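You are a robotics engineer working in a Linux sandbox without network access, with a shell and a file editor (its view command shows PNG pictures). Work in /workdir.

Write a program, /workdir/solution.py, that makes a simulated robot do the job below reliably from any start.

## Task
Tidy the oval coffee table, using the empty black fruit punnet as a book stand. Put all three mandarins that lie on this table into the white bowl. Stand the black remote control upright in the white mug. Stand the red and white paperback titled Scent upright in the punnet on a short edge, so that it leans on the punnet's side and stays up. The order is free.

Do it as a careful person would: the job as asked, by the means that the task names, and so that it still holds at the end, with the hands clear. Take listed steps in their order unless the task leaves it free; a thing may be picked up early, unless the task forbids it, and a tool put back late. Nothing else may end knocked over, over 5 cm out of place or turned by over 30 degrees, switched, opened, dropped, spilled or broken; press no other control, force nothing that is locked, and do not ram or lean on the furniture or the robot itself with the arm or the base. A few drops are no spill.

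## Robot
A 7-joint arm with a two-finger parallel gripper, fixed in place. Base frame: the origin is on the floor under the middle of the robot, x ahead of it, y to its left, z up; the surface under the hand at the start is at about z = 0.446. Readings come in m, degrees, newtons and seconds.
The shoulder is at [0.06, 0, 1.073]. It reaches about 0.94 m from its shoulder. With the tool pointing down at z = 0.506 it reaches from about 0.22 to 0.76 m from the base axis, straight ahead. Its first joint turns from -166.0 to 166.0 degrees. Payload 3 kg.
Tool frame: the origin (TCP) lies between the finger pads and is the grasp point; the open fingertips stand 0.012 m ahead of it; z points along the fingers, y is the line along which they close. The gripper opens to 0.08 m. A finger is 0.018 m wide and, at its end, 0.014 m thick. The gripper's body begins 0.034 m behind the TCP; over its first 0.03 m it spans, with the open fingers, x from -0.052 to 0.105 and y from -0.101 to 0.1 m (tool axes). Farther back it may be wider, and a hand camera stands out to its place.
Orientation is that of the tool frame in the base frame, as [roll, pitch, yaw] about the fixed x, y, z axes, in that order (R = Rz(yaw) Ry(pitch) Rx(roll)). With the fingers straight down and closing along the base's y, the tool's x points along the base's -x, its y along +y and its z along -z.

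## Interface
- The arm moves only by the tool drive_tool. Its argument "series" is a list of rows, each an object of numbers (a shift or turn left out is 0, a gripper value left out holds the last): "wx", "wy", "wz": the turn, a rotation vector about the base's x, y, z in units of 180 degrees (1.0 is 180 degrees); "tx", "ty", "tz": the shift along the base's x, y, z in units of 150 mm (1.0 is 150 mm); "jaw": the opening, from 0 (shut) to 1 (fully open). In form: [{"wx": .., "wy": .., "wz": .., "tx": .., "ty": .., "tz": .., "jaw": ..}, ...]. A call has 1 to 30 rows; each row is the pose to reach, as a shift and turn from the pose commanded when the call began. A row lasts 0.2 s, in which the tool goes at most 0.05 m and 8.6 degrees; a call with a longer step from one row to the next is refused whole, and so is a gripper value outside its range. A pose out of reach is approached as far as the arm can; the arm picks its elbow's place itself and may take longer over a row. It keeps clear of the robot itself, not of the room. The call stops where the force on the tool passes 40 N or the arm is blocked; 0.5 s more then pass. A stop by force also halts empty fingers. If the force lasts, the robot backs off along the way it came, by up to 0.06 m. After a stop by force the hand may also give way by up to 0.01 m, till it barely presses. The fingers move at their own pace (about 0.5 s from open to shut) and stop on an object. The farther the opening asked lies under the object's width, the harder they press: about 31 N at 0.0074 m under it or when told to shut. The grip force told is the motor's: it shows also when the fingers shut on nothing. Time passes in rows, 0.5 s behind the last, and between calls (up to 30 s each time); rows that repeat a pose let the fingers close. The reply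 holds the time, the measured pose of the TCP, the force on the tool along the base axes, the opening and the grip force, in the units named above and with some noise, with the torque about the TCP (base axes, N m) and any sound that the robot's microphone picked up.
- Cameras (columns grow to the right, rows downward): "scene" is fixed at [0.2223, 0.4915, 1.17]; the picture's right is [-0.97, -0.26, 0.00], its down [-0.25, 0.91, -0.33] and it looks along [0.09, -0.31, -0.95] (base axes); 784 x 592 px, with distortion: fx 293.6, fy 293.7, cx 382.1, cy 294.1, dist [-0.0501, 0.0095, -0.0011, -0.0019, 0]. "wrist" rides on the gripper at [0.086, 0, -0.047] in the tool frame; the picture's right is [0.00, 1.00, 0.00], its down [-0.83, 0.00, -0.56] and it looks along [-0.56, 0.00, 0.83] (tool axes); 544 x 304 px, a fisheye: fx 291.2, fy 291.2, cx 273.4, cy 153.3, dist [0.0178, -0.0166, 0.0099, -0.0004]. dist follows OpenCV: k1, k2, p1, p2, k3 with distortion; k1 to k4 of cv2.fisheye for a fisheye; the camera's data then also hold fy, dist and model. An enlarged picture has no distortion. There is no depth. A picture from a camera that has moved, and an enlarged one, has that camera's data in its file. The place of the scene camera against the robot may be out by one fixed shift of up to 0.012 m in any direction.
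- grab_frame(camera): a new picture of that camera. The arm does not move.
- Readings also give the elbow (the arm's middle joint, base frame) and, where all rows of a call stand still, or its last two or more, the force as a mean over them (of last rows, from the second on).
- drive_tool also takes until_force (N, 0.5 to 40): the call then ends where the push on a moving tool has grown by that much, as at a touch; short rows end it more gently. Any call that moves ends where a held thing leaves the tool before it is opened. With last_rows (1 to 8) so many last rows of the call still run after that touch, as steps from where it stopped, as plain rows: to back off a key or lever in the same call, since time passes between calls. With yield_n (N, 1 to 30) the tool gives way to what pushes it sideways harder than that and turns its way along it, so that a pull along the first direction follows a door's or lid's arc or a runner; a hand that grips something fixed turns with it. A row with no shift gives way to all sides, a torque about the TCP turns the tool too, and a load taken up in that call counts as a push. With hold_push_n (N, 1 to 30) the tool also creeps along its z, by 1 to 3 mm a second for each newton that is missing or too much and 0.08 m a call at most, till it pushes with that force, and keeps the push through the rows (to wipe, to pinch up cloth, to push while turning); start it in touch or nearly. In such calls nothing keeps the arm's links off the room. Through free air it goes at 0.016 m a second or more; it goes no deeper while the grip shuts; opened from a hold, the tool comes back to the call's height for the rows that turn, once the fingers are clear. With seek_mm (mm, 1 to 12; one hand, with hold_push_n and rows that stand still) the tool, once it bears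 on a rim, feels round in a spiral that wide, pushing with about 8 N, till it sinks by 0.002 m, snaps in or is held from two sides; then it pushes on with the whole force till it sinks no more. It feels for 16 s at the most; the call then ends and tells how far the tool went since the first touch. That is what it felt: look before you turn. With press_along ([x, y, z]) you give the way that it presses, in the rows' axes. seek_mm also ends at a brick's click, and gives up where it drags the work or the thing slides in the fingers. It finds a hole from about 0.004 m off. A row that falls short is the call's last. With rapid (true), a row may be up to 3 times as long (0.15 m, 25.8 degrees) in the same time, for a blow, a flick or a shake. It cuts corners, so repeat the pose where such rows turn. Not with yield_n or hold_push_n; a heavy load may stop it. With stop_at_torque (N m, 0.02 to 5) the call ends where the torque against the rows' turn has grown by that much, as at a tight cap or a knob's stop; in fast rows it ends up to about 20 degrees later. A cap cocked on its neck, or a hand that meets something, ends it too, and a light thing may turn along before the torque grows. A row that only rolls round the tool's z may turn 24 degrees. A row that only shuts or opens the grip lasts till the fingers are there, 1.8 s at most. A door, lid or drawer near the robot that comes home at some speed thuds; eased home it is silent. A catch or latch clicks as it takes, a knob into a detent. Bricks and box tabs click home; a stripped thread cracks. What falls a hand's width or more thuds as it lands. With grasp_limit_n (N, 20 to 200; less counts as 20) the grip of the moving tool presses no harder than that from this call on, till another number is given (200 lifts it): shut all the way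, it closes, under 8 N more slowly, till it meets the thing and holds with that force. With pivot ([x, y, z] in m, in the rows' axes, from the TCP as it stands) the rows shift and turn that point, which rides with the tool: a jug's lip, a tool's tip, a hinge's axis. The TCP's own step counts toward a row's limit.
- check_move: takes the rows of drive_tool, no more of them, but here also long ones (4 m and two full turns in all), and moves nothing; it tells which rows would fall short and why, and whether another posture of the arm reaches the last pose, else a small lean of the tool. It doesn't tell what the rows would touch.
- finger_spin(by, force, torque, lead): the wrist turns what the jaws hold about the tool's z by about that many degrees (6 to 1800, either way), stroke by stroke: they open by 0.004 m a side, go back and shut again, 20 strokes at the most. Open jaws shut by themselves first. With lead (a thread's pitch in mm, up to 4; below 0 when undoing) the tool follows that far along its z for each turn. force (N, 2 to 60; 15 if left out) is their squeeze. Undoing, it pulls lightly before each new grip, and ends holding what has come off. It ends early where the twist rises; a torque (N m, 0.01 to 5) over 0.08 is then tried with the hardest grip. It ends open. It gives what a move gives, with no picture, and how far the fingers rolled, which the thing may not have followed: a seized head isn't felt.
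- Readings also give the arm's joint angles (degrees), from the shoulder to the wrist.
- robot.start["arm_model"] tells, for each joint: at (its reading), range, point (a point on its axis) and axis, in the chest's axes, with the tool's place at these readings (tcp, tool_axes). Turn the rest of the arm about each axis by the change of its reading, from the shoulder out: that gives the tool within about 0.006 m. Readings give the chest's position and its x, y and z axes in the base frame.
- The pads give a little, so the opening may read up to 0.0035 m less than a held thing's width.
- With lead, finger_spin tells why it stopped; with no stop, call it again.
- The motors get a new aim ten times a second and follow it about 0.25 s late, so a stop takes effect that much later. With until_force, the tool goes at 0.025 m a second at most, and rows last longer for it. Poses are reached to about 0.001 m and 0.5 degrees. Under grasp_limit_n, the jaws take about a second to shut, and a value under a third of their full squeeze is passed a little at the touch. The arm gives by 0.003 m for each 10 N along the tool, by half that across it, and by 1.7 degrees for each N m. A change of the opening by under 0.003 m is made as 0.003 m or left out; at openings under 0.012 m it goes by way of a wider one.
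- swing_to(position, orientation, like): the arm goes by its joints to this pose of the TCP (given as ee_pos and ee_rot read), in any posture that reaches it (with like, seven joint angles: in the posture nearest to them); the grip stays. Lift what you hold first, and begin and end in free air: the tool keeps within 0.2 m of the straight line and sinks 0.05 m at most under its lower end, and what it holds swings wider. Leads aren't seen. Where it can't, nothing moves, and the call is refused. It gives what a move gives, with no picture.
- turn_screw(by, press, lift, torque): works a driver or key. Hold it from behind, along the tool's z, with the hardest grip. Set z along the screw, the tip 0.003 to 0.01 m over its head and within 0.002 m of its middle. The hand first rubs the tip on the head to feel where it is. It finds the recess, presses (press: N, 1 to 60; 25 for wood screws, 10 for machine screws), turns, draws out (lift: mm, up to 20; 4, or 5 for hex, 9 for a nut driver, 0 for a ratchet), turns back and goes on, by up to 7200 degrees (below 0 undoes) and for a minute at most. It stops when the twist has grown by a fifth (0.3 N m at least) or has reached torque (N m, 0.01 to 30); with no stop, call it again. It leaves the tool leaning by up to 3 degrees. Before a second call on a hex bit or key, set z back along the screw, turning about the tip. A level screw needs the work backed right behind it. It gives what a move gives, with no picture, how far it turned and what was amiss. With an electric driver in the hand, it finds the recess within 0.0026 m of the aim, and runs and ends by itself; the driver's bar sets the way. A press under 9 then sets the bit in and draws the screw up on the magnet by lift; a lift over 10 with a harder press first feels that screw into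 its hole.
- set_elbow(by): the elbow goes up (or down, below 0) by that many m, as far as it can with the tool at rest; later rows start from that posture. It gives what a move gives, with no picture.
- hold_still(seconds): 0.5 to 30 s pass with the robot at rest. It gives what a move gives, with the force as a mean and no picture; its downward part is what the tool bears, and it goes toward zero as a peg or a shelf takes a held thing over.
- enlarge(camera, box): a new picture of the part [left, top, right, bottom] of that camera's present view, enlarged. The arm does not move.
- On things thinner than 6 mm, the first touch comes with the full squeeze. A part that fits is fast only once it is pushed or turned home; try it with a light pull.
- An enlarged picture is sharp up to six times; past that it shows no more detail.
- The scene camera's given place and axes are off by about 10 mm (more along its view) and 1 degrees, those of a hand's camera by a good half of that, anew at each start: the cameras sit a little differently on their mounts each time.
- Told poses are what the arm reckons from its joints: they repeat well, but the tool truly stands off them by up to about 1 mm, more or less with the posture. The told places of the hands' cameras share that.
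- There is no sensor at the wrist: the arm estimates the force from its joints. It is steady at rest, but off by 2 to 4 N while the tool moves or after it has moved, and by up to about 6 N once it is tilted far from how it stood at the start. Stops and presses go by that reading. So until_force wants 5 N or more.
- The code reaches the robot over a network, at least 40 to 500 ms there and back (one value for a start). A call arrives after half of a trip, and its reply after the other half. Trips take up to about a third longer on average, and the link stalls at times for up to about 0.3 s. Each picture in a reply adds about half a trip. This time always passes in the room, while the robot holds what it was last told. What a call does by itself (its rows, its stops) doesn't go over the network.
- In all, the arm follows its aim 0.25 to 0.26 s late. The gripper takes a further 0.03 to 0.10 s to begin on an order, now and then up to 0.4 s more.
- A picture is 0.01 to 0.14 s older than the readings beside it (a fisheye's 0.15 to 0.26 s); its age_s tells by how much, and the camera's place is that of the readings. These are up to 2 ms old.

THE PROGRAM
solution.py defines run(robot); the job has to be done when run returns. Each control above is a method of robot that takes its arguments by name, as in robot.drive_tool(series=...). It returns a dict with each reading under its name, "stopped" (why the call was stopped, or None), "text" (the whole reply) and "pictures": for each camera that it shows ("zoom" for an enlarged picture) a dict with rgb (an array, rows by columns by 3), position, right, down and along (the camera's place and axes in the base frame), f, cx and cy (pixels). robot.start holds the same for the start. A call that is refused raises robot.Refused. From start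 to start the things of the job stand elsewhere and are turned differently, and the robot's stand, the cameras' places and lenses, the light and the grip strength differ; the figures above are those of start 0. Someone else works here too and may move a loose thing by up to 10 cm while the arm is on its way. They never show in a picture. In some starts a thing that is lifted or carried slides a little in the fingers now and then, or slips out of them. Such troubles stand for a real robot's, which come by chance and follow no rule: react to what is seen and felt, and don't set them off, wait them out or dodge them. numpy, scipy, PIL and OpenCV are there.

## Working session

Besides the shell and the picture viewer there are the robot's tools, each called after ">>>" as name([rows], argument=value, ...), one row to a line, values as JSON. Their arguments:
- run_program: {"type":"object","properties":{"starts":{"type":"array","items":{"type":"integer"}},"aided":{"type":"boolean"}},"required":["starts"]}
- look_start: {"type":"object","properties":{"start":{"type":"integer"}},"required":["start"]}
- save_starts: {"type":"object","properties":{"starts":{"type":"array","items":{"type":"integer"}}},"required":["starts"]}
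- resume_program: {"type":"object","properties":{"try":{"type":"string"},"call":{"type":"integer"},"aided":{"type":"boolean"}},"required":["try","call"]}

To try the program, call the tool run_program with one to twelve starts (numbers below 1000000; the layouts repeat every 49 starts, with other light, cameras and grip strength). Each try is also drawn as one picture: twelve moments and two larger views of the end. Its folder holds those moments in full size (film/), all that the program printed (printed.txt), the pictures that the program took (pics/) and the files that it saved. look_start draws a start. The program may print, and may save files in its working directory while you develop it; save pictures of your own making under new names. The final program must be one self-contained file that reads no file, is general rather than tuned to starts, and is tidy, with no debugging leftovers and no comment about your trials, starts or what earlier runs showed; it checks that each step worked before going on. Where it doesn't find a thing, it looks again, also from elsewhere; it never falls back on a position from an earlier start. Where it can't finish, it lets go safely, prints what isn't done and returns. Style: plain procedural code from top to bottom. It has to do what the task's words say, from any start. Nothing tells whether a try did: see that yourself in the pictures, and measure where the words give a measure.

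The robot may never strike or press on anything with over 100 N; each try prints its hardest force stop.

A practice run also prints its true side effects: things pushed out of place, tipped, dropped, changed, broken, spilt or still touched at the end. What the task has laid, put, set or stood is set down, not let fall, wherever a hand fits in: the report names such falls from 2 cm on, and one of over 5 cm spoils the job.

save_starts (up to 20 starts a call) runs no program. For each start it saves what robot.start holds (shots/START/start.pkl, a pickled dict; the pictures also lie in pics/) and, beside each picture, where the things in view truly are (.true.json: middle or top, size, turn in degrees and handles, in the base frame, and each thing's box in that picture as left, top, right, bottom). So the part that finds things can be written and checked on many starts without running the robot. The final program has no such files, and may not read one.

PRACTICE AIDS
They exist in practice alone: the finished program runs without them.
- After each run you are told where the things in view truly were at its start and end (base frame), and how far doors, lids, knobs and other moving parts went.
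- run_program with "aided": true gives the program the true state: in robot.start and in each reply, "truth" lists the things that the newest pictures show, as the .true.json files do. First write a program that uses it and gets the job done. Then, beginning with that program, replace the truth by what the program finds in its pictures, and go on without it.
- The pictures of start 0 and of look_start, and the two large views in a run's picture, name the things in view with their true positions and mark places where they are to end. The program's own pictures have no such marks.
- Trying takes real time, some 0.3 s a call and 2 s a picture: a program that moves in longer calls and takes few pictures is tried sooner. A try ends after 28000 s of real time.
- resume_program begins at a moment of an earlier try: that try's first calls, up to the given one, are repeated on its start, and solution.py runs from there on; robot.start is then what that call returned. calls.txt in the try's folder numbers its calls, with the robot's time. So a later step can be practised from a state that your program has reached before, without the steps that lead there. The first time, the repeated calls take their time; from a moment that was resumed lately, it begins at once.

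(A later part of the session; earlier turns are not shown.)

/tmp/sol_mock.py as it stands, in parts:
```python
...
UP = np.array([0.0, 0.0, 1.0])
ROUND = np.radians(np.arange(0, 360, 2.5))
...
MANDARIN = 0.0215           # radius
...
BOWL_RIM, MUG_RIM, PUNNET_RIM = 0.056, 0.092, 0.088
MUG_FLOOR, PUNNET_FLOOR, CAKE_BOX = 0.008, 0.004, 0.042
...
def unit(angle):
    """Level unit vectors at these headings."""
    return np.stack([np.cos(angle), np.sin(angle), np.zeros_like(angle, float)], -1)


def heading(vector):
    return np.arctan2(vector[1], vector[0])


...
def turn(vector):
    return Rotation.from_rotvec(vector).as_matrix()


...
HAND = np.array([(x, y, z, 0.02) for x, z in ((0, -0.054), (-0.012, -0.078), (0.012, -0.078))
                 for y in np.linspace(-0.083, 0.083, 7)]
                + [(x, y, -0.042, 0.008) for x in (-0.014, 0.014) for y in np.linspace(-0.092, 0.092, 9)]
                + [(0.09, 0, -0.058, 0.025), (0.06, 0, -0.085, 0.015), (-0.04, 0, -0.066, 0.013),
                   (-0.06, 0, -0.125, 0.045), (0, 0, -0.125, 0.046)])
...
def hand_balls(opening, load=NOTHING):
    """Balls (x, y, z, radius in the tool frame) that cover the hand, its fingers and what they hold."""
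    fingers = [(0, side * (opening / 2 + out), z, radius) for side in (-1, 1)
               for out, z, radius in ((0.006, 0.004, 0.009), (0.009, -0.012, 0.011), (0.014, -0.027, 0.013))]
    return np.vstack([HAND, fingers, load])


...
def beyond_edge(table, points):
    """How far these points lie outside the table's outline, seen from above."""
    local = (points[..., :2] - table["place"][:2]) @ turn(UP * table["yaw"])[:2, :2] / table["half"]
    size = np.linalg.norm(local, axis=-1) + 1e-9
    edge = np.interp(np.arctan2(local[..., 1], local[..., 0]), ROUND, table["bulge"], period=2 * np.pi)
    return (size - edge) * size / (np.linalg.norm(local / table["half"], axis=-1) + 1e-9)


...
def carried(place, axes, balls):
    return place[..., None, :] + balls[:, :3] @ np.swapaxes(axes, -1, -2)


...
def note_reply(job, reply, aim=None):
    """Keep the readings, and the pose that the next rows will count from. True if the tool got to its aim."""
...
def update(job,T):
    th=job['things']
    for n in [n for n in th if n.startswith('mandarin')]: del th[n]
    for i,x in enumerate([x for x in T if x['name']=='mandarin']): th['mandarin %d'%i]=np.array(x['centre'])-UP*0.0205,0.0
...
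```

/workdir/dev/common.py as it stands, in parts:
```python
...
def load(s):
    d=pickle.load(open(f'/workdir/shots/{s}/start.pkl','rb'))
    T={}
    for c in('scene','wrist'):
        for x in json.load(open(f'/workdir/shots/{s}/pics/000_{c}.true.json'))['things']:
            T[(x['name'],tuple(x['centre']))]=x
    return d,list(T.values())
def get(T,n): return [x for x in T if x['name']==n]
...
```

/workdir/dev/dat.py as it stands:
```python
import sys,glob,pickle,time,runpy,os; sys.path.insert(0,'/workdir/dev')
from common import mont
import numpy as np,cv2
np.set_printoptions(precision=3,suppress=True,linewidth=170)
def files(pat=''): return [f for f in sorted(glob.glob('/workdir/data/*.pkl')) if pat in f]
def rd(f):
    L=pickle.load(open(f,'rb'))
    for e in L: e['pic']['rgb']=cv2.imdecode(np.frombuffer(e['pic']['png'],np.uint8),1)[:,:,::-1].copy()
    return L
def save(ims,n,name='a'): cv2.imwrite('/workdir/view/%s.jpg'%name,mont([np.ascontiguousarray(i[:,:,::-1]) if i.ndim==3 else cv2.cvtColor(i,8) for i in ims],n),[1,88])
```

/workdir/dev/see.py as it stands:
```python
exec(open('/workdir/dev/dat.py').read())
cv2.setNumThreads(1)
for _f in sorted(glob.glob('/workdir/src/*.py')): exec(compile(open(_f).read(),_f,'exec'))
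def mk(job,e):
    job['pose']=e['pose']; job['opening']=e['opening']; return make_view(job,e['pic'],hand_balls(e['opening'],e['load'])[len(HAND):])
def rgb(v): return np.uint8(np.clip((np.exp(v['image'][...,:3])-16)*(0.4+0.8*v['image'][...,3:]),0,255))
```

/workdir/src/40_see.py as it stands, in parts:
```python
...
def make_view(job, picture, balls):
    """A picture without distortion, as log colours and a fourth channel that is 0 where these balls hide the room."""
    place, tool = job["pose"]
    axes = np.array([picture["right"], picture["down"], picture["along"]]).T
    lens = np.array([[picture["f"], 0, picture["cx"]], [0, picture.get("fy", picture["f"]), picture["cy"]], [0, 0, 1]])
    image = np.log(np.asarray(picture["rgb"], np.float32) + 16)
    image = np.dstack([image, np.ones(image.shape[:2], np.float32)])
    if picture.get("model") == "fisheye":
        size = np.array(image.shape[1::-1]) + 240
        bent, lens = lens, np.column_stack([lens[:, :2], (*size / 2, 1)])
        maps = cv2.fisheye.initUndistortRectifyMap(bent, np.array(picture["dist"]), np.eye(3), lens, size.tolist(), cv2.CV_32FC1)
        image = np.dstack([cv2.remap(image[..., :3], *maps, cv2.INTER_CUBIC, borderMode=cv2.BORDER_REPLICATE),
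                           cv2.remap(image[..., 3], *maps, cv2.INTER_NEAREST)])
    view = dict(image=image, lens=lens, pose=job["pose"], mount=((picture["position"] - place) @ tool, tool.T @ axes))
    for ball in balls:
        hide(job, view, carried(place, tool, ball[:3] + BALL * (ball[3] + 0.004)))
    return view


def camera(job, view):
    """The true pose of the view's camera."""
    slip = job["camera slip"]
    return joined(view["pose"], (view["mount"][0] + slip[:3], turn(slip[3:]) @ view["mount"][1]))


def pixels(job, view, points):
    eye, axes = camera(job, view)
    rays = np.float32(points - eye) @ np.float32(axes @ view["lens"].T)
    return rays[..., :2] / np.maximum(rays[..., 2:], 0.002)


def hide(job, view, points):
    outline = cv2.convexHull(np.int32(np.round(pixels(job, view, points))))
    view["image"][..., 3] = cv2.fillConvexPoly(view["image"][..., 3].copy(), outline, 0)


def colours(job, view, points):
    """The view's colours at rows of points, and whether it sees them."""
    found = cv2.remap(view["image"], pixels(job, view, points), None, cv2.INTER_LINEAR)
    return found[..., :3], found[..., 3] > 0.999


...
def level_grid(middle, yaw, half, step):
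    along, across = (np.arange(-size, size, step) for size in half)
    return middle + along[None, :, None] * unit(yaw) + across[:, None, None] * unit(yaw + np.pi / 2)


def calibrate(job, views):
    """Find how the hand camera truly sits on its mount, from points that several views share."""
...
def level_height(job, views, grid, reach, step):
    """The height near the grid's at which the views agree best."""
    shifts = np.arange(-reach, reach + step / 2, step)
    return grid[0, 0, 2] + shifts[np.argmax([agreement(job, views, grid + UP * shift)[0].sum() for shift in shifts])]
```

View /workdir/view/a.jpg

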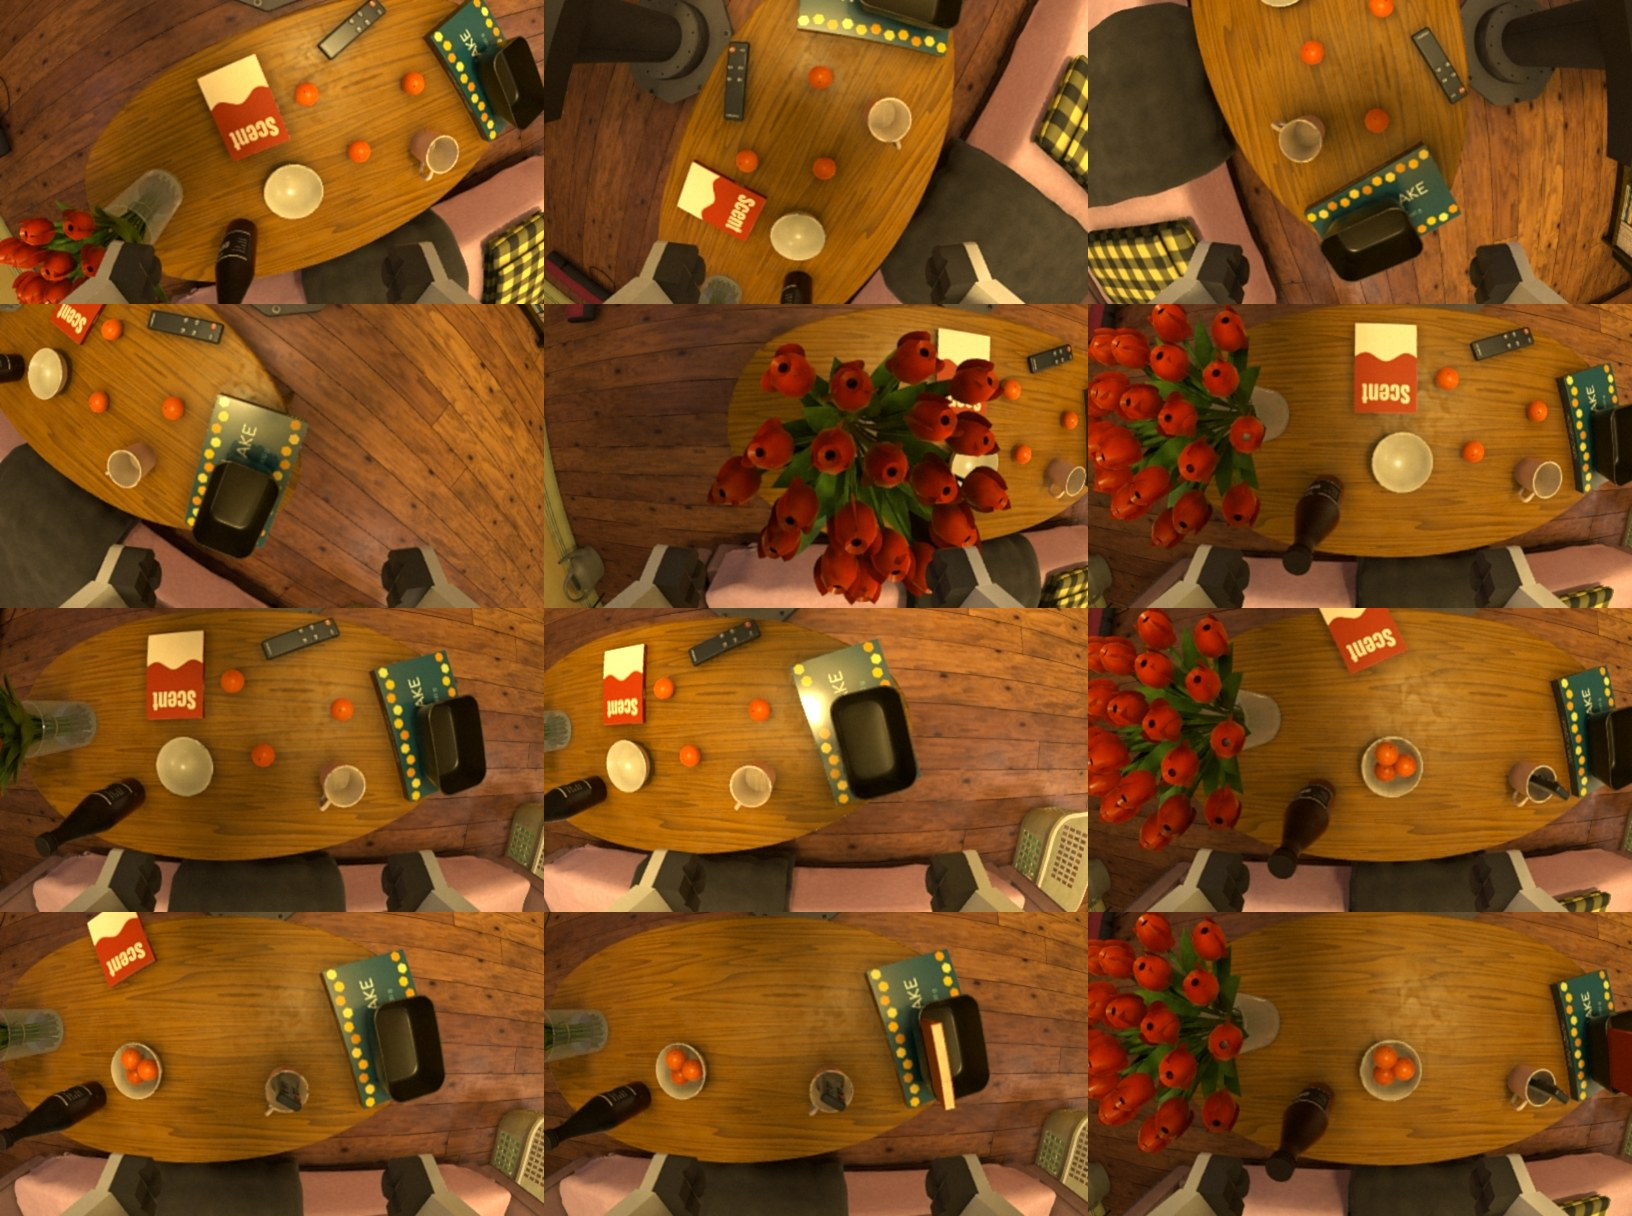

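```bash
cd /workdir; cat >> dev/see.py <<'E'
def true_things(T,z):
    th={}; k=0
    for x in T:
        if 'yaw' not in x: continue
        n=x['name']; c=np.array(x['centre']); y=np.radians(x['yaw']); foot=np.array([c[0],c[1],z]); flat=x.get('tilt',0)<20 or x.get('tilt',0)>160
        if n=='rice bowl': th['bowl']=foot,y
        if n=='mug': th['mug']=foot-unit(y)*0.0155,y
        if n=='fruit punnet': th['punnet']=foot+UP*CAKE_BOX,y
        if n=='television remote': th['remote' if flat else 'upright remote']=foot,y+np.pi/2
        if n=='paperback': th['book' if flat else 'upright book']=foot,y+np.pi
        if n=='mandarin': th['mandarin %d'%k]=c-UP*0.0205,0.0; k+=1
    return th
def setup(f):
    """job calibrated on the first views, with the true table height as the touch"""
    L=rd(f); job={'camera slip':np.zeros(6),'table':L[0]['table'],'things':{}}
    c='/tmp/slip_'+os.path.basename(f)+'.npy'
    if os.path.exists(c): job['camera slip']=np.load(c); return L,job
    V=[mk(job,e) for e in L if e['tag'] in('rough','first')]; calibrate(job,V); t=job['table']
    z=level_height(job,V,level_grid(t['place'],t['yaw'],t['half']*0.7,0.003),0.03,0.001)
    job['camera slip'][:3]+=(t['place'][2]-z)*V[-1]['pose'][1][2]; np.save(c,job['camera slip'])
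    return L,job
E
cat > /tmp/v.py <<'E'
exec(open('/workdir/dev/see.py').read())
S={}
for f in files():
    L,job=setup(f); t=job['table']; z=t['place'][2]; g=level_grid(t['place'],t['yaw'],t['half'],0.01); on=beyond_edge(t,g)<-0.01; tc=[]
    for e in [e for e in L if e['tag']=='first'][1:]+[e for e in L if e['tag'] not in('first','over','rough','start','mug','punnet')][:12]:
        v=mk(job,e); c,s=colours(job,v,g); base=np.median(c[s&on],0); tc.append(base)
        for n,(p,y) in true_things(e['truth'],z).items():
            n=n.rstrip(' 0123456789')
            parts={'bowl':[('bowl',0,0.056,0.035,0.035)],'mug':[('mug',0,0.092,0.022,0.022),('mugfoot',0,0.0,0.022,0.022)],'punnet':[('punnet',0,0.088,0.07,0.045)],'remote':[('remote',0,0.017,0.07,0.017)],'book':[('red',0.02,0.016,0.01,0.05),('cream',-0.06,0.016,0.025,0.05)],'mandarin':[('mand',0,0.021,0.012,0.012)]}.get(n,[])
            for k,a,h,hx,hy in parts:
                c,s=colours(job,v,level_grid(p+unit(y)*a+UP*h,y,(hx,hy),0.003))
                if s.mean()>0.8 and (e['tag']=='first' or e['tag'].startswith(n)): S.setdefault(k,[]).append(np.median(c[s],0)-base)
    tc=np.array(tc); print(f[-16:-4],(job['camera slip']*1000).round(0),tc.mean(0),np.ptp(tc[:,0]).round(2),np.ptp(tc[:,0]-tc[:,1]).round(2),np.ptp(tc[:,2]-tc[:,1]).round(2))
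for k,a in S.items():
    a=np.array(a); q=lambda x:np.percentile(x,[0,10,50,90,100]).round(2)
    print('%-8s'%k,len(a),'R',q(a[:,0]),'B',q(a[:,2]),'R-G',q(a[:,0]-a[:,1]),'B-R',q(a[:,2]-a[:,0]))
E
python /tmp/v.py
```

```text
020_start108 [ 3.  8.  7.  8.  3. -5.] [5.187 4.707 3.241] 0.31 0.16 0.43
020_start164 [ -2.   3.   3.   4. -11.   9.] [4.818 4.278 3.688] 0.42 0.15 0.08
020_start216 [-5.  1. 10. -6. -2. -2.] [4.894 4.369 3.107] 0.64 0.09 0.44
/020_start24 [ 3.  2. -4.  3.  5. -7.] [5.088 4.732 3.671] 0.27 0.07 0.2
020_start271 [-2.  2.  8. -3.  7.  1.] [5.006 4.56  3.861] 0.3 0.07 0.08
/020_start55 [-0. -4. -2. -5. -8. -9.] [4.935 4.407 3.59 ] 0.41 0.1 0.16
023_start164 [ -3.   4.   3.   5. -10.   9.] [4.878 4.326 3.737] 0.37 0.17 0.08
023_start216 [-6.  2.  9. -4. -1. -1.] [4.891 4.373 3.1  ] 0.5 0.13 0.41
/023_start24 [ 4.  2. -5.  3.  5. -7.] [5.072 4.717 3.665] 0.37 0.06 0.17
023_start271 [-2.  2.  9. -4.  7.  1.] [nan nan nan] nan nan nan
023_start319 [  5.   1.  -8.  -9.  -1. -10.] [4.958 4.505 3.738] 0.33 0.09 0.14
023_start371 [-4. -2. -1. -8.  6.  1.] [4.971 4.56  3.836] 0.25 0.13 0.19
023_start429 [ -5.   3.   5.   4. -13.   4.] [5.086 4.605 3.179] 0.41 0.13 0.35
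023_start446 [ 1.  5. -3.  5.  6.  3.] [4.944 4.419 3.905] 0.17 0.08 0.12
023_start497 [-4. -1. 20. -1. -0.  5.] [5.05  4.427 3.498] 0.18 0.09 0.18
023_start548 [ 6. -2. -2. -3. -4. 11.] [4.901 4.396 3.822] 0.29 0.17 0.07
023_start598 [ -4.   6.   5.  10. -11.   0.] [5.052 4.533 3.101] 0.48 0.17 0.43
023_start650 [-1. -2.  5.  4. -6. -6.] [5.107 4.676 3.942] 0.3 0.13 0.17
mand     280 R [-0.41 -0.01  0.36  0.51  0.7 ] B [-1.11 -0.8  -0.26  0.53  1.31] R-G [-0.26  0.05  0.19  0.35  0.46] B-R [-1.4  -1.11 -0.55  0.26  1.19]
bowl     137 R [-0.27  0.08  0.28  0.47  0.6 ] B [-0.64  0.32  0.84  1.41  1.93] R-G [-0.43 -0.38 -0.29 -0.03  0.26] B-R [-0.95  0.19  0.55  1.12  1.48]
remote   70 R [-0.99 -0.67 -0.42  0.08  0.33] B [-0.31  0.03  0.48  0.86  1.55] R-G [-0.41 -0.39 -0.34 -0.19 -0.17] B-R [0.47 0.53 0.77 1.31 1.66]
mug      54 R [-0.14 -0.04  0.1   0.26  0.36] B [0.36 0.48 0.71 1.15 1.37] R-G [-0.4  -0.35 -0.28 -0.21 -0.19] B-R [0.29 0.42 0.57 1.05 1.13]
mugfoot  54 R [-0.16 -0.09  0.11  0.35  0.45] B [0.18 0.35 0.68 1.23 1.33] R-G [-0.41 -0.36 -0.22 -0.11 -0.02] B-R [0.18 0.38 0.53 0.92 1.1 ]
red      74 R [-0.38 -0.13  0.15  0.28  0.32] B [-0.87 -0.7  -0.19  0.53  0.81] R-G [0.19 0.26 0.39 0.55 0.63] B-R [-1.06 -0.84 -0.31  0.58  0.8 ]
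cream    71 R [0.18 0.29 0.47 0.55 0.67] B [0.65 0.9  1.26 1.71 1.94] R-G [-0.5  -0.46 -0.37 -0.29 -0.23] B-R [0.36 0.46 0.76 1.31 1.62]
punnet   41 R [-1.37 -1.29 -1.12 -0.69 -0.6 ] B [-1.05 -0.84 -0.45  0.24  0.74] R-G [-0.37 -0.36 -0.25 -0.15 -0.05] B-R [0.15 0.32 0.56 1.1  1.35]
numpy/_core/fromnumeric.py:3860: RuntimeWarning: Mean of empty slice.
  return _methods._mean(a, axis=axis, dtype=dtype,
numpy/_core/_methods.py:136: RuntimeWarning: invalid value encountered in divide
  ret = um.true_divide(
```

```bash
cd /workdir; cat > /tmp/v.py <<'E'
exec(open('/workdir/dev/see.py').read())
from common import load
R=[]
for n in range(60):
    d,T=load(n); p=d['pictures']['wrist']; job={'camera slip':np.zeros(6)}; note_reply(job,d); v=make_view(job,p,hand_balls(0.08)[len(HAND):])
    z=[x for x in T if x['name']=='fruit punnet'][0]['centre'][2]-0.086
    for k,(q,y) in true_things(T,z).items():
        if k.startswith('mand'):
            c,s=colours(job,v,level_grid(q+UP*0.021,0,(0.012,0.012),0.003)); o,s2=colours(job,v,(q+UP*0.021+unit(ROUND)*0.04)[None])
            if s.all() and s2.mean()>0.5:
                b=np.median(o[s2],0); a=np.median(c[s],0)-b; u=pixels(job,v,q+UP*0.02).astype(int)
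                R.append((a[0]-a[1],a[0],a[2],n,b,cv2.getRectSubPix(rgb(v),(110,110),u.astype(float))))
R.sort(key=lambda r:r[0]); print(len(R))
a=np.array([r[:3] for r in R]); print(np.percentile(a,[0,5,25,50,75,95,100],axis=0).T)
for r in R[:10]: print(np.round(r[:3],2),r[3],r[4])
save([r[5] for r in R[:24]+R[24::4][:24]],12)
E
python /tmp/v.py
```

```text
149
[[-0.076 -0.021  0.093  0.153  0.222  0.34   0.455]
 [-0.052  0.225  0.329  0.409  0.51   0.645  0.79 ]
 [-1.315 -0.77  -0.451 -0.135  0.252  0.756  1.341]]
[-0.08  0.43  0.29] 55 [5.039 4.48  3.585]
[-0.08  0.44  0.75] 3 [4.903 4.259 3.583]
[-0.07  0.39  0.06] 55 [5.03  4.475 3.595]
[-0.04  0.42  0.42] 51 [5.182 4.598 3.602]
[-0.04  0.48 -0.03] 37 [5.021 4.341 3.05 ]
[-0.03  0.23  0.4 ] 52 [4.929 4.373 3.811]
[-0.02  0.41  0.18] 55 [5.027 4.45  3.504]
[-0.02  0.79  0.62] 10 [4.81  4.438 3.532]
[-0.02  0.3   0.37] 31 [5.113 4.584 3.179]
[-0.02  0.63  0.53] 49 [4.925 4.288 3.368]
```

View /workdir/view/a.jpg

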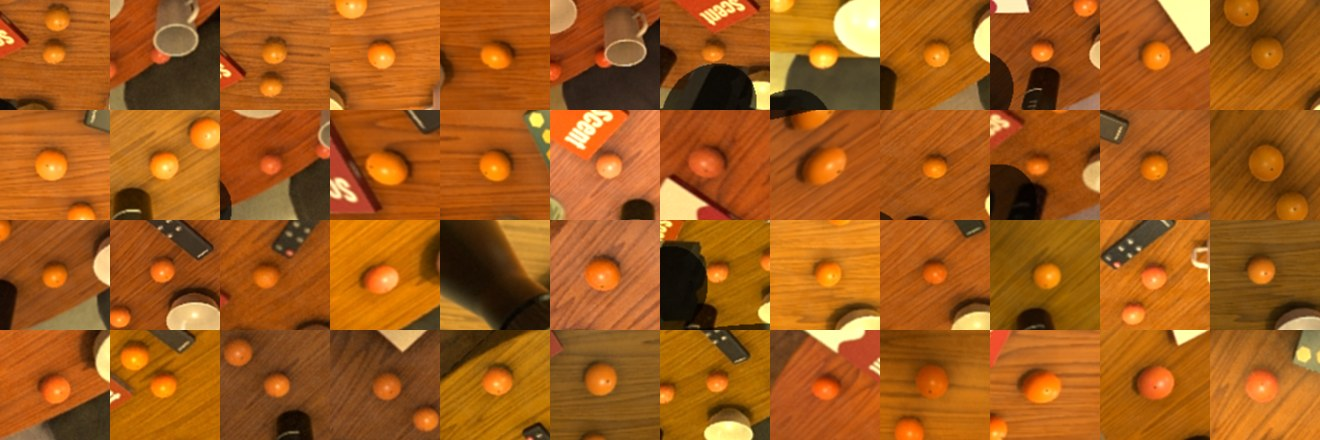

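```bash
cd /workdir; python - <<'E'
import sys; sys.path.insert(0,'dev')
from common import *
import collections
S=collections.defaultdict(list)
for n in range(60):
    d,T=load(n)
    for x in T:
        if 'size' in x and 'button' not in x['name']: S[x['name']].append(list(x['size'])+[x.get('tilt',-1)])
for k,a in S.items(): a=np.array(a); print(k,len(a),a.min(0),a.max(0))
E
cat > src/50_find.py <<'E'


# ---------------------------------------------------------------- finding the things

def kind(name):
    return name.rstrip(" 0123456789")


def outline(part, yaw, count):
    """Points round the core of a part, the outward direction at each, and the heights and widths of its rings."""
    _, ahead, *half, rings = part
    heights, radii = np.transpose(rings)
    around = unit((np.arange(count) + 0.5) * 2 * np.pi / count)
    around *= (np.append(half, 0) + radii.max() + 1e-4) / np.abs(around).max(1, keepdims=True)
    core = np.clip(around, -np.append(half, 0), np.append(half, 0))
    return (core + (ahead, 0, 0)) @ turn(UP * yaw).T, unit(heading((around - core).T) + yaw), heights, radii


def silhouette(part, places, yaw, eye, count):
    """For each place, points on the part's contour as the eye sees it, and the outward directions there."""
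    core, normals, heights, radii = outline(part, yaw, count)
    if np.ptp(heights) > 0.12:      # of a tall part, the two sides
        levels = np.linspace(heights[0], heights[-1], count)
        normals = unit(heading((places - eye).T)[:, None] + np.pi * (np.arange(count) + 0.5))
        return places[:, None] + UP * levels[:, None] + normals * np.interp(levels, heights, radii)[:, None], normals
    reach = (places - eye) @ normals.T + (core * normals).sum(1)
    ring = np.argmax((reach[..., None] + radii) / (eye[2] - places[:, 2, None, None] - heights), -1)[..., None]
    return places[:, None] + core + normals * radii[ring] + UP * heights[ring], normals


def likeness(job, views, name, places, yaw, width):
    """How clearly, from -1 to 1, the views show this thing's colours to end within that width of its contour."""
    parts, count = SHAPES[kind(name)], 16 if len(places) > 500 else 48
    total = shown = 0
    for view, part in product(views, parts):
        points, normals = silhouette(part, places, yaw, camera(job, view)[0], count)
        (inner, seen), (outer, also) = (colours(job, view, points + normals * side) for side in (-width, width))
        total = total + (np.tanh((inner - outer) @ np.float32(part[0])) * (seen & also)).sum(1)
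        shown = shown + (seen & also).sum(1)
    return total / np.maximum(shown, count * len(parts) * (0.6 + 0.1 * len(views)))


def refine(job, views, name, place, yaw, step, span):
    """The place and yaw near these at which the thing fits the views best, and how clearly it shows there."""
    for _ in range(3):
        places, yaws = level_grid(place, 0.0, (step * 1.5, step * 1.5), step / 2.01).reshape(-1, 3), np.unique(yaw + span * np.linspace(-1, 1, 7))
        scores = np.array([likeness(job, views, name, places, yaw, max(0.6 * step, 0.002)) for yaw in yaws])
        weights = np.exp(60 * (scores - scores.max()))
        place, yaw = np.average(places, 0, weights.sum(0)), np.average(yaws, 0, weights.sum(1))
        step, span = step / 2, span / 2
    return scores.max(), place, yaw


def search(job, views, name, middle, reach):
    step, yaws, _ = SEARCH[kind(name)]
    places = level_grid(middle, 0.0, (reach, reach), step).reshape(-1, 3)
    places = places[beyond_edge(job["table"], places) < 0.02]
    scores = np.array([likeness(job, views, name, places, yaw, 0.8 * step) for yaw in np.radians(yaws)])
    fits = []
    for _ in range(3):
        i, j = np.unravel_index(np.argmax(scores), scores.shape)
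        if not fits or scores[i, j] > 0.7 * first:
            first = scores[i, j] if not fits else first
            fits.append(refine(job, views, name, places[j], np.radians(yaws[i]), step, np.radians(yaws.step % 360)))
        scores[:, np.linalg.norm(places - places[j], axis=1) < 3 * step] = -1
    return max(fits, key=lambda fit: fit[0])


def hide_thing(job, views, name):
    place, yaw = job["things"][name]
    for view, part in product(views, SHAPES[kind(name)]):
        core, normals, heights, radii = outline(part, yaw, 48)
        for pair in np.lib.stride_tricks.sliding_window_view(np.arange(len(radii)), min(len(radii), 2)):
            hide(job, view, (place + core + normals * radii[pair, None, None] + UP * heights[pair, None, None]).reshape(-1, 3))
E
cat > src/01_shapes.py <<'E'
ORANGE, RED, WHITE, GREY, DARK, TEAL = (7, -4, 0), (6, -6, 0), (-1, 2, 1.5), (-4, 2, 1), (-1.5, -1.5, 0), (-3, 2, 1)
SHAPES = {                  # for each part: tint, offset along the thing, half sides, rings round these (height, width)
    "mandarin": [(ORANGE, 0, 0, 0, [(0.0205 * (1 - np.cos(angle)), MANDARIN * np.sin(angle)) for angle in np.radians(range(30, 151, 15))])],
    "bowl": [(WHITE, 0, 0, 0, [(BOWL_RIM - 0.001, 0.0585)])],
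    "mug": [(WHITE, 0, 0, 0, [(MUG_RIM - 0.001, 0.038)])],
    "handle": [(WHITE, 0.055, 0.012, 0.005, [(0.075, 0)])],
    "remote": [(GREY, 0, 0.0795, 0.019, [(0.002, 0.003), (0.015, 0.003)])],
    "book": [(RED, 0.04, 0.0535, 0.064, [(0.016, 0)]), (WHITE, -0.0535, 0.04, 0.064, [(0.016, 0)])],
    "punnet": [(DARK, 0, 0.0675, 0.0375, [(0.002, 0.011), (PUNNET_RIM - 0.001, 0.025)])],
    "box": [(TEAL, 0, 0.148, 0.093, [(0, 0), (CAKE_BOX, 0)])],
    "bottle": [(DARK, 0, 0, 0, [(0, 0.039), (0.17, 0.039), (0.25, 0.016), (0.31, 0.015)])],
    "vase": [(TEAL, 0, 0, 0, [(0, 0.05), (0.15, 0.055)])],
    "tulips": [(RED, 0, 0, 0, [(0.38, 0.135)])],
    "upright remote": [(DARK, 0, 0.019, 0.005, [(0.13, 0.003), (0.168, 0.003)])],
    "upright book": [(WHITE, 0, 0.064, 0.008, [(0.19, 0)])]}
SEARCH = {"mandarin": (0.006, range(0, 360, 360), 0.3), "bowl": (0.01, range(0, 360, 360), 0.3), "mug": (0.007, range(0, 360, 360), 0.3),
          "handle": (0.003, range(0, 360, 8), 0), "remote": (0.012, range(0, 180, 10), 0.3), "book": (0.018, range(0, 360, 12), 0.3),
          "punnet": (0.018, range(0, 180, 12), 0.3), "box": (0.02, range(0, 180, 10), 0.3), "bottle": (0.012, range(0, 360, 360), 0.3),
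          "vase": (0.016, range(0, 360, 360), 0.3), "tulips": (0.04, range(0, 360, 360), 0.3),
          "upright remote": (0.008, range(0, 180, 20), 0.3), "upright book": (0.007, range(0, 180, 6), 0.3)}
E
python - <<'E'
import re
s=open('/workdir/src/40_see.py').read()
s=s.replace('''    for ball in balls:
        hide(job, view, carried(place, tool, ball[:3] + BALL * (ball[3] + 0.004)))
''','''    for group in np.split(balls, (3, 6))[:2 + (len(balls) > 6)]:
        hide(job, view, carried(place, tool, np.vstack([ball[:3] + BALL * (ball[3] + 0.004) for ball in group])))
''')
open('/workdir/src/40_see.py','w').write(s)
E
cat > dev/ev1.py <<'E'
# search the whole table on the first views; compare with truth
exec(open('/workdir/dev/see.py').read())
names=sys.argv[1].split(',')
for f in files(sys.argv[2] if len(sys.argv)>2 else ''):
    L,job=setup(f); t=job['table']; z=t['place'][2]; E=[e for e in L if e['tag']=='first'][1:]+[e for e in L if e['tag']=='rough']; V=[mk(job,e) for e in E]
    T=true_things(L[0]['truth'],z); T.update(true_things(E[1]['truth'],z)); c,y=T['punnet']; a=y+np.radians(71); g=lambda u,v:c-UP*CAKE_BOX+unit(a)*u+unit(a+np.pi/2)*v
    T.update(box=(g(0.021,-0.031),y+np.radians(4)),bottle=(g(0.68,0.175),0),vase=(g(0.82,0.02),0),tulips=(g(0.83,0.045),0),handle=T['mug'])
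    out=[]; t0=time.process_time()
    for n in names:
        mid,reach=t['place']+UP*CAKE_BOX*(n=='punnet'),0.62
        if n=='handle': mid,reach=job['things']['mug'][0],0.003
        s,p,yw=search(job,V if n in('tulips','vase','bottle') else V[:3],n,mid,reach); job['things'][n]=p,yw; hide_thing(job,V,n)
        q,y=min([T[k] for k in T if kind(k)==kind(n)],key=lambda r:np.linalg.norm(r[0]-p)); per=SEARCH[kind(n)][1].stop; d=(p-q)@turn(UP*a)*1000
        out.append('%s %.2f %3.0f %3.0f'%(n[:3],s,d[0],d[1])+(' %4.1f'%((np.degrees(yw-y)+per/2)%per-per/2) if len(SEARCH[kind(n)][1])>1 else ''))
    print(f[-7:-4],'|'.join(out),'%.0fs'%(time.process_time()-t0),flush=True)
E
python dev/ev1.py "tulips,bottle,vase,punnet,box,book,remote,bowl,mug,handle,mandarin 0,mandarin 1,mandarin 2,mandarin 3" 023
```

```text
mandarin 180 [ 0.048  0.048  0.044 24.   ] [ 0.048  0.048  0.044 24.   ]
rice bowl 60 [0.12  0.114 0.056 0.   ] [0.12  0.114 0.056 0.   ]
television remote 60 [0.044 0.165 0.017 0.   ] [0.044 0.165 0.017 0.   ]
mug 60 [0.109 0.076 0.092 0.   ] [0.109 0.076 0.092 0.   ]
paperback 60 [0.187 0.128 0.016 0.   ] [0.187 0.128 0.016 0.   ]
fruit punnet 60 [0.185 0.125 0.088 0.   ] [0.185 0.125 0.088 0.   ]
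bottle cap 30 [0.034 0.034 0.016 0.   ] [0.034 0.034 0.016 0.   ]
tied tulip bunch 23 [0.281 0.26  0.417 0.   ] [0.281 0.26  0.417 0.   ]
wine bottle 16 [0.077 0.077 0.313 0.   ] [0.077 0.077 0.313 0.   ]
cake box 18 [0.296 0.185 0.042 0.   ] [0.296 0.185 0.042 0.   ]
flower vase 12 [0.11  0.109 0.195 0.   ] [0.11  0.109 0.195 0.   ]
164 tul 0.26   3 -22|bot 0.59   2  -4|vas 0.40 -12  -8|pun 0.64   7   1 -4.5|box 0.50  -1   1 -0.2|boo 0.72  -1   1  0.5|rem 0.42   2   1  0.1|bow 0.86   1   0|mug 0.25  -2   1|han 0.71  -3   2  4.8|man 0.78   1   1|man 0.71   0   1|man 0.70   1  -0|man 0.63 -131  42 4s
216 tul 0.32  11  -7|bot 0.56   1  -3|vas 0.43 -20  -8|pun 0.71   4   1 -4.1|box 0.63  -2   0 -0.5|boo 0.74  -1   2  0.5|rem 0.61   0   1  0.3|bow 0.78  -1  -1|mug 0.34  -5   5|han 0.73  -2   2 -1.8|man 0.66  -0   1|man 0.63  -1   1|man 0.62  -1   1|man 0.50  -5  -3 4s
t24 tul 0.38  34  63|bot 0.52  -0   1|vas 0.30 -776 -146|pun 0.69   5  -1 -1.2|box 0.41  -8  -1 -1.3|boo 0.79   1  -1 -0.3|rem 0.45  -1  -0  0.5|bow 0.87  -1  -0|mug 0.29   0   1|han 0.77  -5  -0 -0.6|man 0.81  -1   0|man 0.76  -1   0|man 0.76  -1   0|man 0.73   2   5 4s
271 tul 0.42  48  14|bot 0.42  -0   4|vas 0.29 -11   0|pun 0.66   4  -0 -3.8|box 0.60  -1   0  0.3|boo 0.71   2  -2 -0.5|rem 0.58   0   0  0.6|bow 0.87   0  -0|mug 0.34 744 -145|han 0.52 739 -150 75.9|man 0.70  -0   0|man 0.67  -1  -1|man 0.73  -3   7|man 0.72  -1  -7 4s
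319 tul 0.19 -273 -46|bot 0.60  -1   1|vas 0.63 263  69|pun 0.64   7   1 -3.7|box 0.57  -1   0  0.2|boo 0.68  -2  -0  1.6|rem 0.47 651 -52 48.2|bow 0.87  -0   0|mug 0.34   0   0|han 0.84  -3  -0 -1.2|man 0.78  -1   1|man 0.78  -0   0|man 0.74  -1   0|man 0.66 312 -75 4s
371 tul 0.21 -29 -38|bot 0.63   0  -0|vas 0.30 -775 -148|pun 0.73   5  -3 -1.2|box 0.48  -5  -1 -1.6|boo 0.76   1  -1 -0.4|rem 0.49   1  -1  0.7|bow 0.91   0  -2|mug 0.24   0  -4|han 0.83   5  -3  3.5|man 0.65   0  -1|man 0.62   0  -2|man 0.61  -0  -1|man 0.43 394   5 4s
429 tul 0.14 -922 -137|bot 0.65  -2   4|vas 0.44 -16   2|pun 0.71   5   0 -4.0|box 0.57  -1   0  0.4|boo 0.75   0  -2 -0.2|rem 0.56   0   1  0.1|bow 0.85  -1  -1|mug 0.37 877 -26|han 0.39 885 -31 -71.1|man 0.81  -0   1|man 0.80  -0   1|man 0.80  -1   0|man 0.81  -5  -3 4s
446 tul 0.34  -0 -13|bot 0.52   1   4|vas 0.28   2  -0|pun 0.66   8   0 -3.4|box 0.52   1  -0  0.5|boo 0.79   3   0  0.2|rem 0.43   2  -2 -0.3|bow 0.76   1  -1|mug 0.25   0  -1|han 0.80   0  -2 -0.7|man 0.74   2  -0|man 0.70   2   0|man 0.67   1  -0|man 0.59   7  -3 4s
497 tul 0.25 -265 -208|bot 0.46   2  -6|vas 0.46 -16 -11|pun 0.65   7  -0 -4.9|box 0.61  -1  -1 -0.3|boo 0.71   1  -2 -0.6|rem 0.41   1   1  0.8|bow 0.86  -0  -1|mug 0.44 734 -349|han 0.58 742 -350 170.4|man 0.76   0   0|man 0.74   1  -0|man 0.80  -0   6|man 0.71  -0  -0 4s
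548 tul 0.44   2 -46|bot 0.55   4  -5|vas 0.32 -773 -147|pun 0.68  10  -1 -1.0|box 0.49   1  -0 -1.0|boo 0.69   5  -2 -0.9|rem 0.40   3   0 -0.1|bow 0.86   4  -1|mug 0.23   2   0|han 0.64   4   0 -0.3|man 0.76   3  -0|man 0.73   2  -0|man 0.71   4  -1|man 0.73   8   3 4s
598 tul 0.21 -380 -102|bot 0.52  -3  -0|vas 0.59 -17  -2|pun 0.75   2   2 -1.5|box 0.70  -0   1  0.4|boo 0.71  -0  -1 -0.7|rem 0.60   0   2  0.5|bow 0.84  -1   0|mug 0.36 842 -143|han 0.29 841 -145 168.6|man 0.68  -0   1|man 0.64  -2   1|man 0.60  -0   1|man 0.55 336 -323 4s
650 tul 0.31 -50 -14|bot 0.55   1   3|vas 0.35  -4  -1|pun 0.67   7  -1 -4.4|box 0.52  -0  -1  0.3|boo 0.78  -0   1  0.1|rem 0.48   1  -2 -0.5|bow 0.81  -0  -2|mug 0.32  -4   2|han 0.71  -2  -2  0.7|man 0.71  -0  -1|man 0.69  -0  -0|man 0.69  -0  -0|man 0.45 -91 171 4s
```

```bash
cd /workdir; cat >> dev/see.py <<'E'
def overlay(job,v,name,fits,size=110,zoom=3,h=0.05):
    u=pixels(job,v,fits[0][0]+UP*h); im=cv2.resize(cv2.getRectSubPix(rgb(v),(size,size),u.astype(float)),None,fx=zoom,fy=zoom,interpolation=cv2.INTER_CUBIC)
    for (p,y),col in zip(fits,((0,255,0),(0,128,255))):
        for part in SHAPES.get(kind(name),[]):
            for q in (pixels(job,v,silhouette(part,p[None],y,camera(job,v)[0],48)[0][0])-u+size/2)*zoom: cv2.circle(im,tuple(np.int32(np.clip(q,-9,9999)).tolist()),1,col,-1)
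    return im
E
cat > /tmp/v.py <<'E'
exec(open('/workdir/dev/see.py').read())
ims=[]
for f in [files('023_start'+s)[0] for s in('24','429','497','548')]:
    L,job=setup(f); z=job['table']['place'][2]; E=[e for e in L if e['tag']=='first']; V=[mk(job,e) for e in E]; T=true_things(E[2]['truth'],z)
    s,p,y=search(job,V[1:],'punnet',T['punnet'][0],0.05)
    ims+=[overlay(job,v,'x',[T['mug']],80,4) for v in V[1:4]]+[overlay(job,v,'punnet',[T['punnet'],(p,y)],160,2) for v in V[2:4]]
save(ims,5)
E
python /tmp/v.py
```

```text
(no output)
```

View /workdir/view/a.jpg

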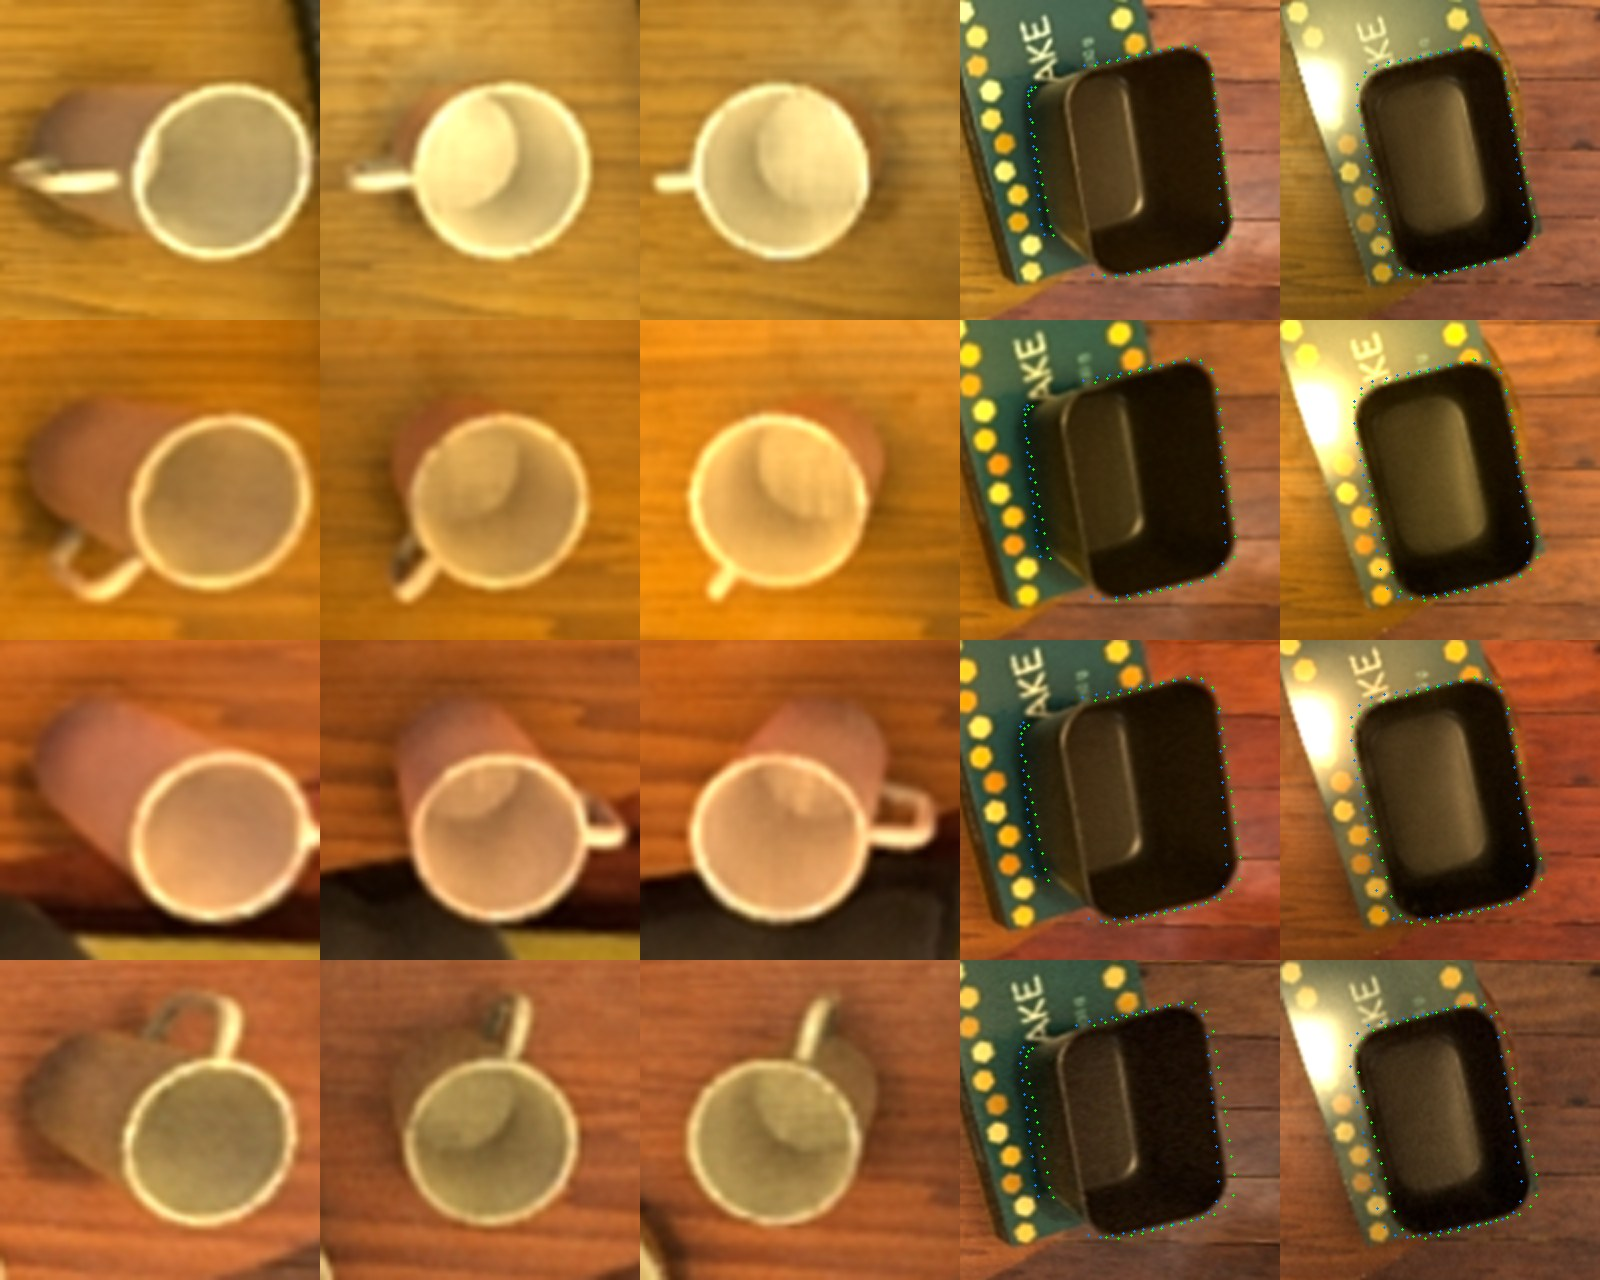

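```bash
cd /workdir; python - <<'E'
s=open('/workdir/src/50_find.py').read()
s=s.replace("return total / np.maximum(shown, count * len(parts) * (0.6 + 0.1 * len(views)))","return total / np.sqrt((shown + 1) * count * len(parts) * len(views))")
s=s.replace("normals * radii[pair, None, None] + UP","normals * (radii[pair, None, None] + 0.004) + UP")
open('/workdir/src/50_find.py','w').write(s)
E
cat > dev/opt.py <<'E'
exec(open('/workdir/dev/see.py').read())
def cases(name,n=9,close=True):
    C=[]
    for f in files('023')[:n]:
        L,job=setup(f); z=job['table']['place'][2]; E=[e for e in L if e['tag']=='first'][1:]+[e for e in L if e['tag']=='rough'][1:3]; T=true_things(L[0]['truth'],z); T.update(true_things(E[1]['truth'],z))
        C.append((job,[mk(job,e) for e in E],T[name]))
    return C
def opt(name,make,x,steps,C):
    x=np.array(x,float); ori=len(SEARCH[kind(name)][1])>1; P=[c[2] for c in C]
    def val(x): SHAPES[kind(name)]=make(*x); return np.mean([likeness(j,V,name,p[None],y,0.002)[0] for (j,V,_),(p,y) in zip(C,P)])
    for it in range(4):
        for _ in range(2):
            for i,st in enumerate(steps):
                c=[x+np.eye(len(x))[i]*st*k for k in range(-6,7)]; x=c[np.argmax([val(a) for a in c])]
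        v=val(x); P=[refine(j,V,name,p,y,0.003,0.02*ori)[1:] for (j,V,_),(p,y) in zip(C,P)]
    d=np.array([list((p-c[2][0])@turn(UP*c[2][1])*1000)[:2]+[np.degrees(y-c[2][1])] for c,(p,y) in zip(C,P)])
    print(name,(x*1000).round(1),'%.2f'%v,'offset',d.mean(0).round(1),d.std(0).round(1),flush=True)
if __name__=='__main__':
    opt('mug',lambda h,r:[(WHITE,0,0,0,[(h,r)])],(0.091,0.036),(0.001,0.0005),cases('mug'))
    opt('bowl',lambda h,r:[(WHITE,0,0,0,[(h,r)])],(0.055,0.058),(0.001,0.0005),cases('bowl'))
    opt('punnet',lambda a,b,r,h,r0:[(DARK,0,a-r,b-r,[(0.002,r-r0),(h,r)])],(0.09,0.06,0.025,0.087,0.014),(0.0005,0.0005,0.001,0.001,0.001),cases('punnet'))
    opt('remote',lambda a,b,r,h,h0:[(GREY,0,a-r,b-r,[(h0,r),(h,r)])],(0.0825,0.022,0.004,0.015,0.002),(0.0005,0.0005,0.0003,0.001,0.001),cases('remote'))
    opt('book',lambda a,b,h,s:[(RED,(a+s)/2,(a-s)/2,b,[(h,0)]),(WHITE,(s-a)/2,(a+s)/2,b,[(h,0)])],(0.0935,0.064,0.016,-0.0135),(0.0005,0.0005,0.001,0.002),cases('book'))
    opt('mandarin 0',lambda r,c,v:[(ORANGE,0,0,0,[(c-v*np.cos(a),r*np.sin(a)) for a in np.radians(range(30,151,15))])],(0.0215,0.0205,0.0205),(0.0005,0.0005,0.0005),cases('mandarin 0'))
E
time python dev/opt.py; cat /tmp/dryall.txt
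```

```text
mug [91. 41.] 0.85 offset [ 0.5  0.2 -0. ] [0.4 0.8 0. ]
bowl [54. 61.] 0.89 offset [ 0.3 -0.1 -0. ] [0.6 0.9 0. ]
punnet [90.  60.5 32.  86.  15. ] 0.59 offset [-0.5  0.2  0.4] [0.6 1.  0.4]
remote [80.5 20.   7.6 13.   8. ] 0.57 offset [-0.1 -0.4  0.1] [0.9 1.1 0.2]
book [ 92.5  62.5  16.  -27.5] 0.72 offset [-0.7 -0.7 -0.4] [0.5 0.6 0.4]
mandarin 0 [23.5 21.  22. ] 0.75 offset [0.2 0.1 0. ] [0.8 0.8 0. ]
real	0m41.846s
user	0m40.412s
sys	0m0.756s
```

```bash
cd /workdir; cat >> dev/see.py <<'E'
def fixed_things(L):
    c,y=true_things(L[0]['truth'],L[0]['table']['place'][2])['punnet']; a=y+np.radians(71); g=lambda u,v:c-UP*CAKE_BOX+unit(a)*u+unit(a+np.pi/2)*v
    return dict(punnet=(c,y),box=(g(0.021,-0.031),y+np.radians(4)),bottle=(g(0.68,0.175),0),vase=(g(0.82,0.02),0))
E
cat > /tmp/v.py <<'E'
exec(open('/workdir/dev/see.py').read())
ims=[]
for f in [files('023_start'+s)[0] for s in('24','319','371','548')]:
    L,job=setup(f); z=job['table']['place'][2]; E=[L[0]]+[e for e in L if e['tag']=='first'][1:3]+[e for e in L if e['tag']=='rough'][:2]; V=[mk(job,e) for e in E]; T=fixed_things(L)
    ims+=[overlay(job,v,'vase',[T['vase']],300,1,0.1) for v in V]
save(ims,5)
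E
python /tmp/v.py
```

```text
(no output)
```

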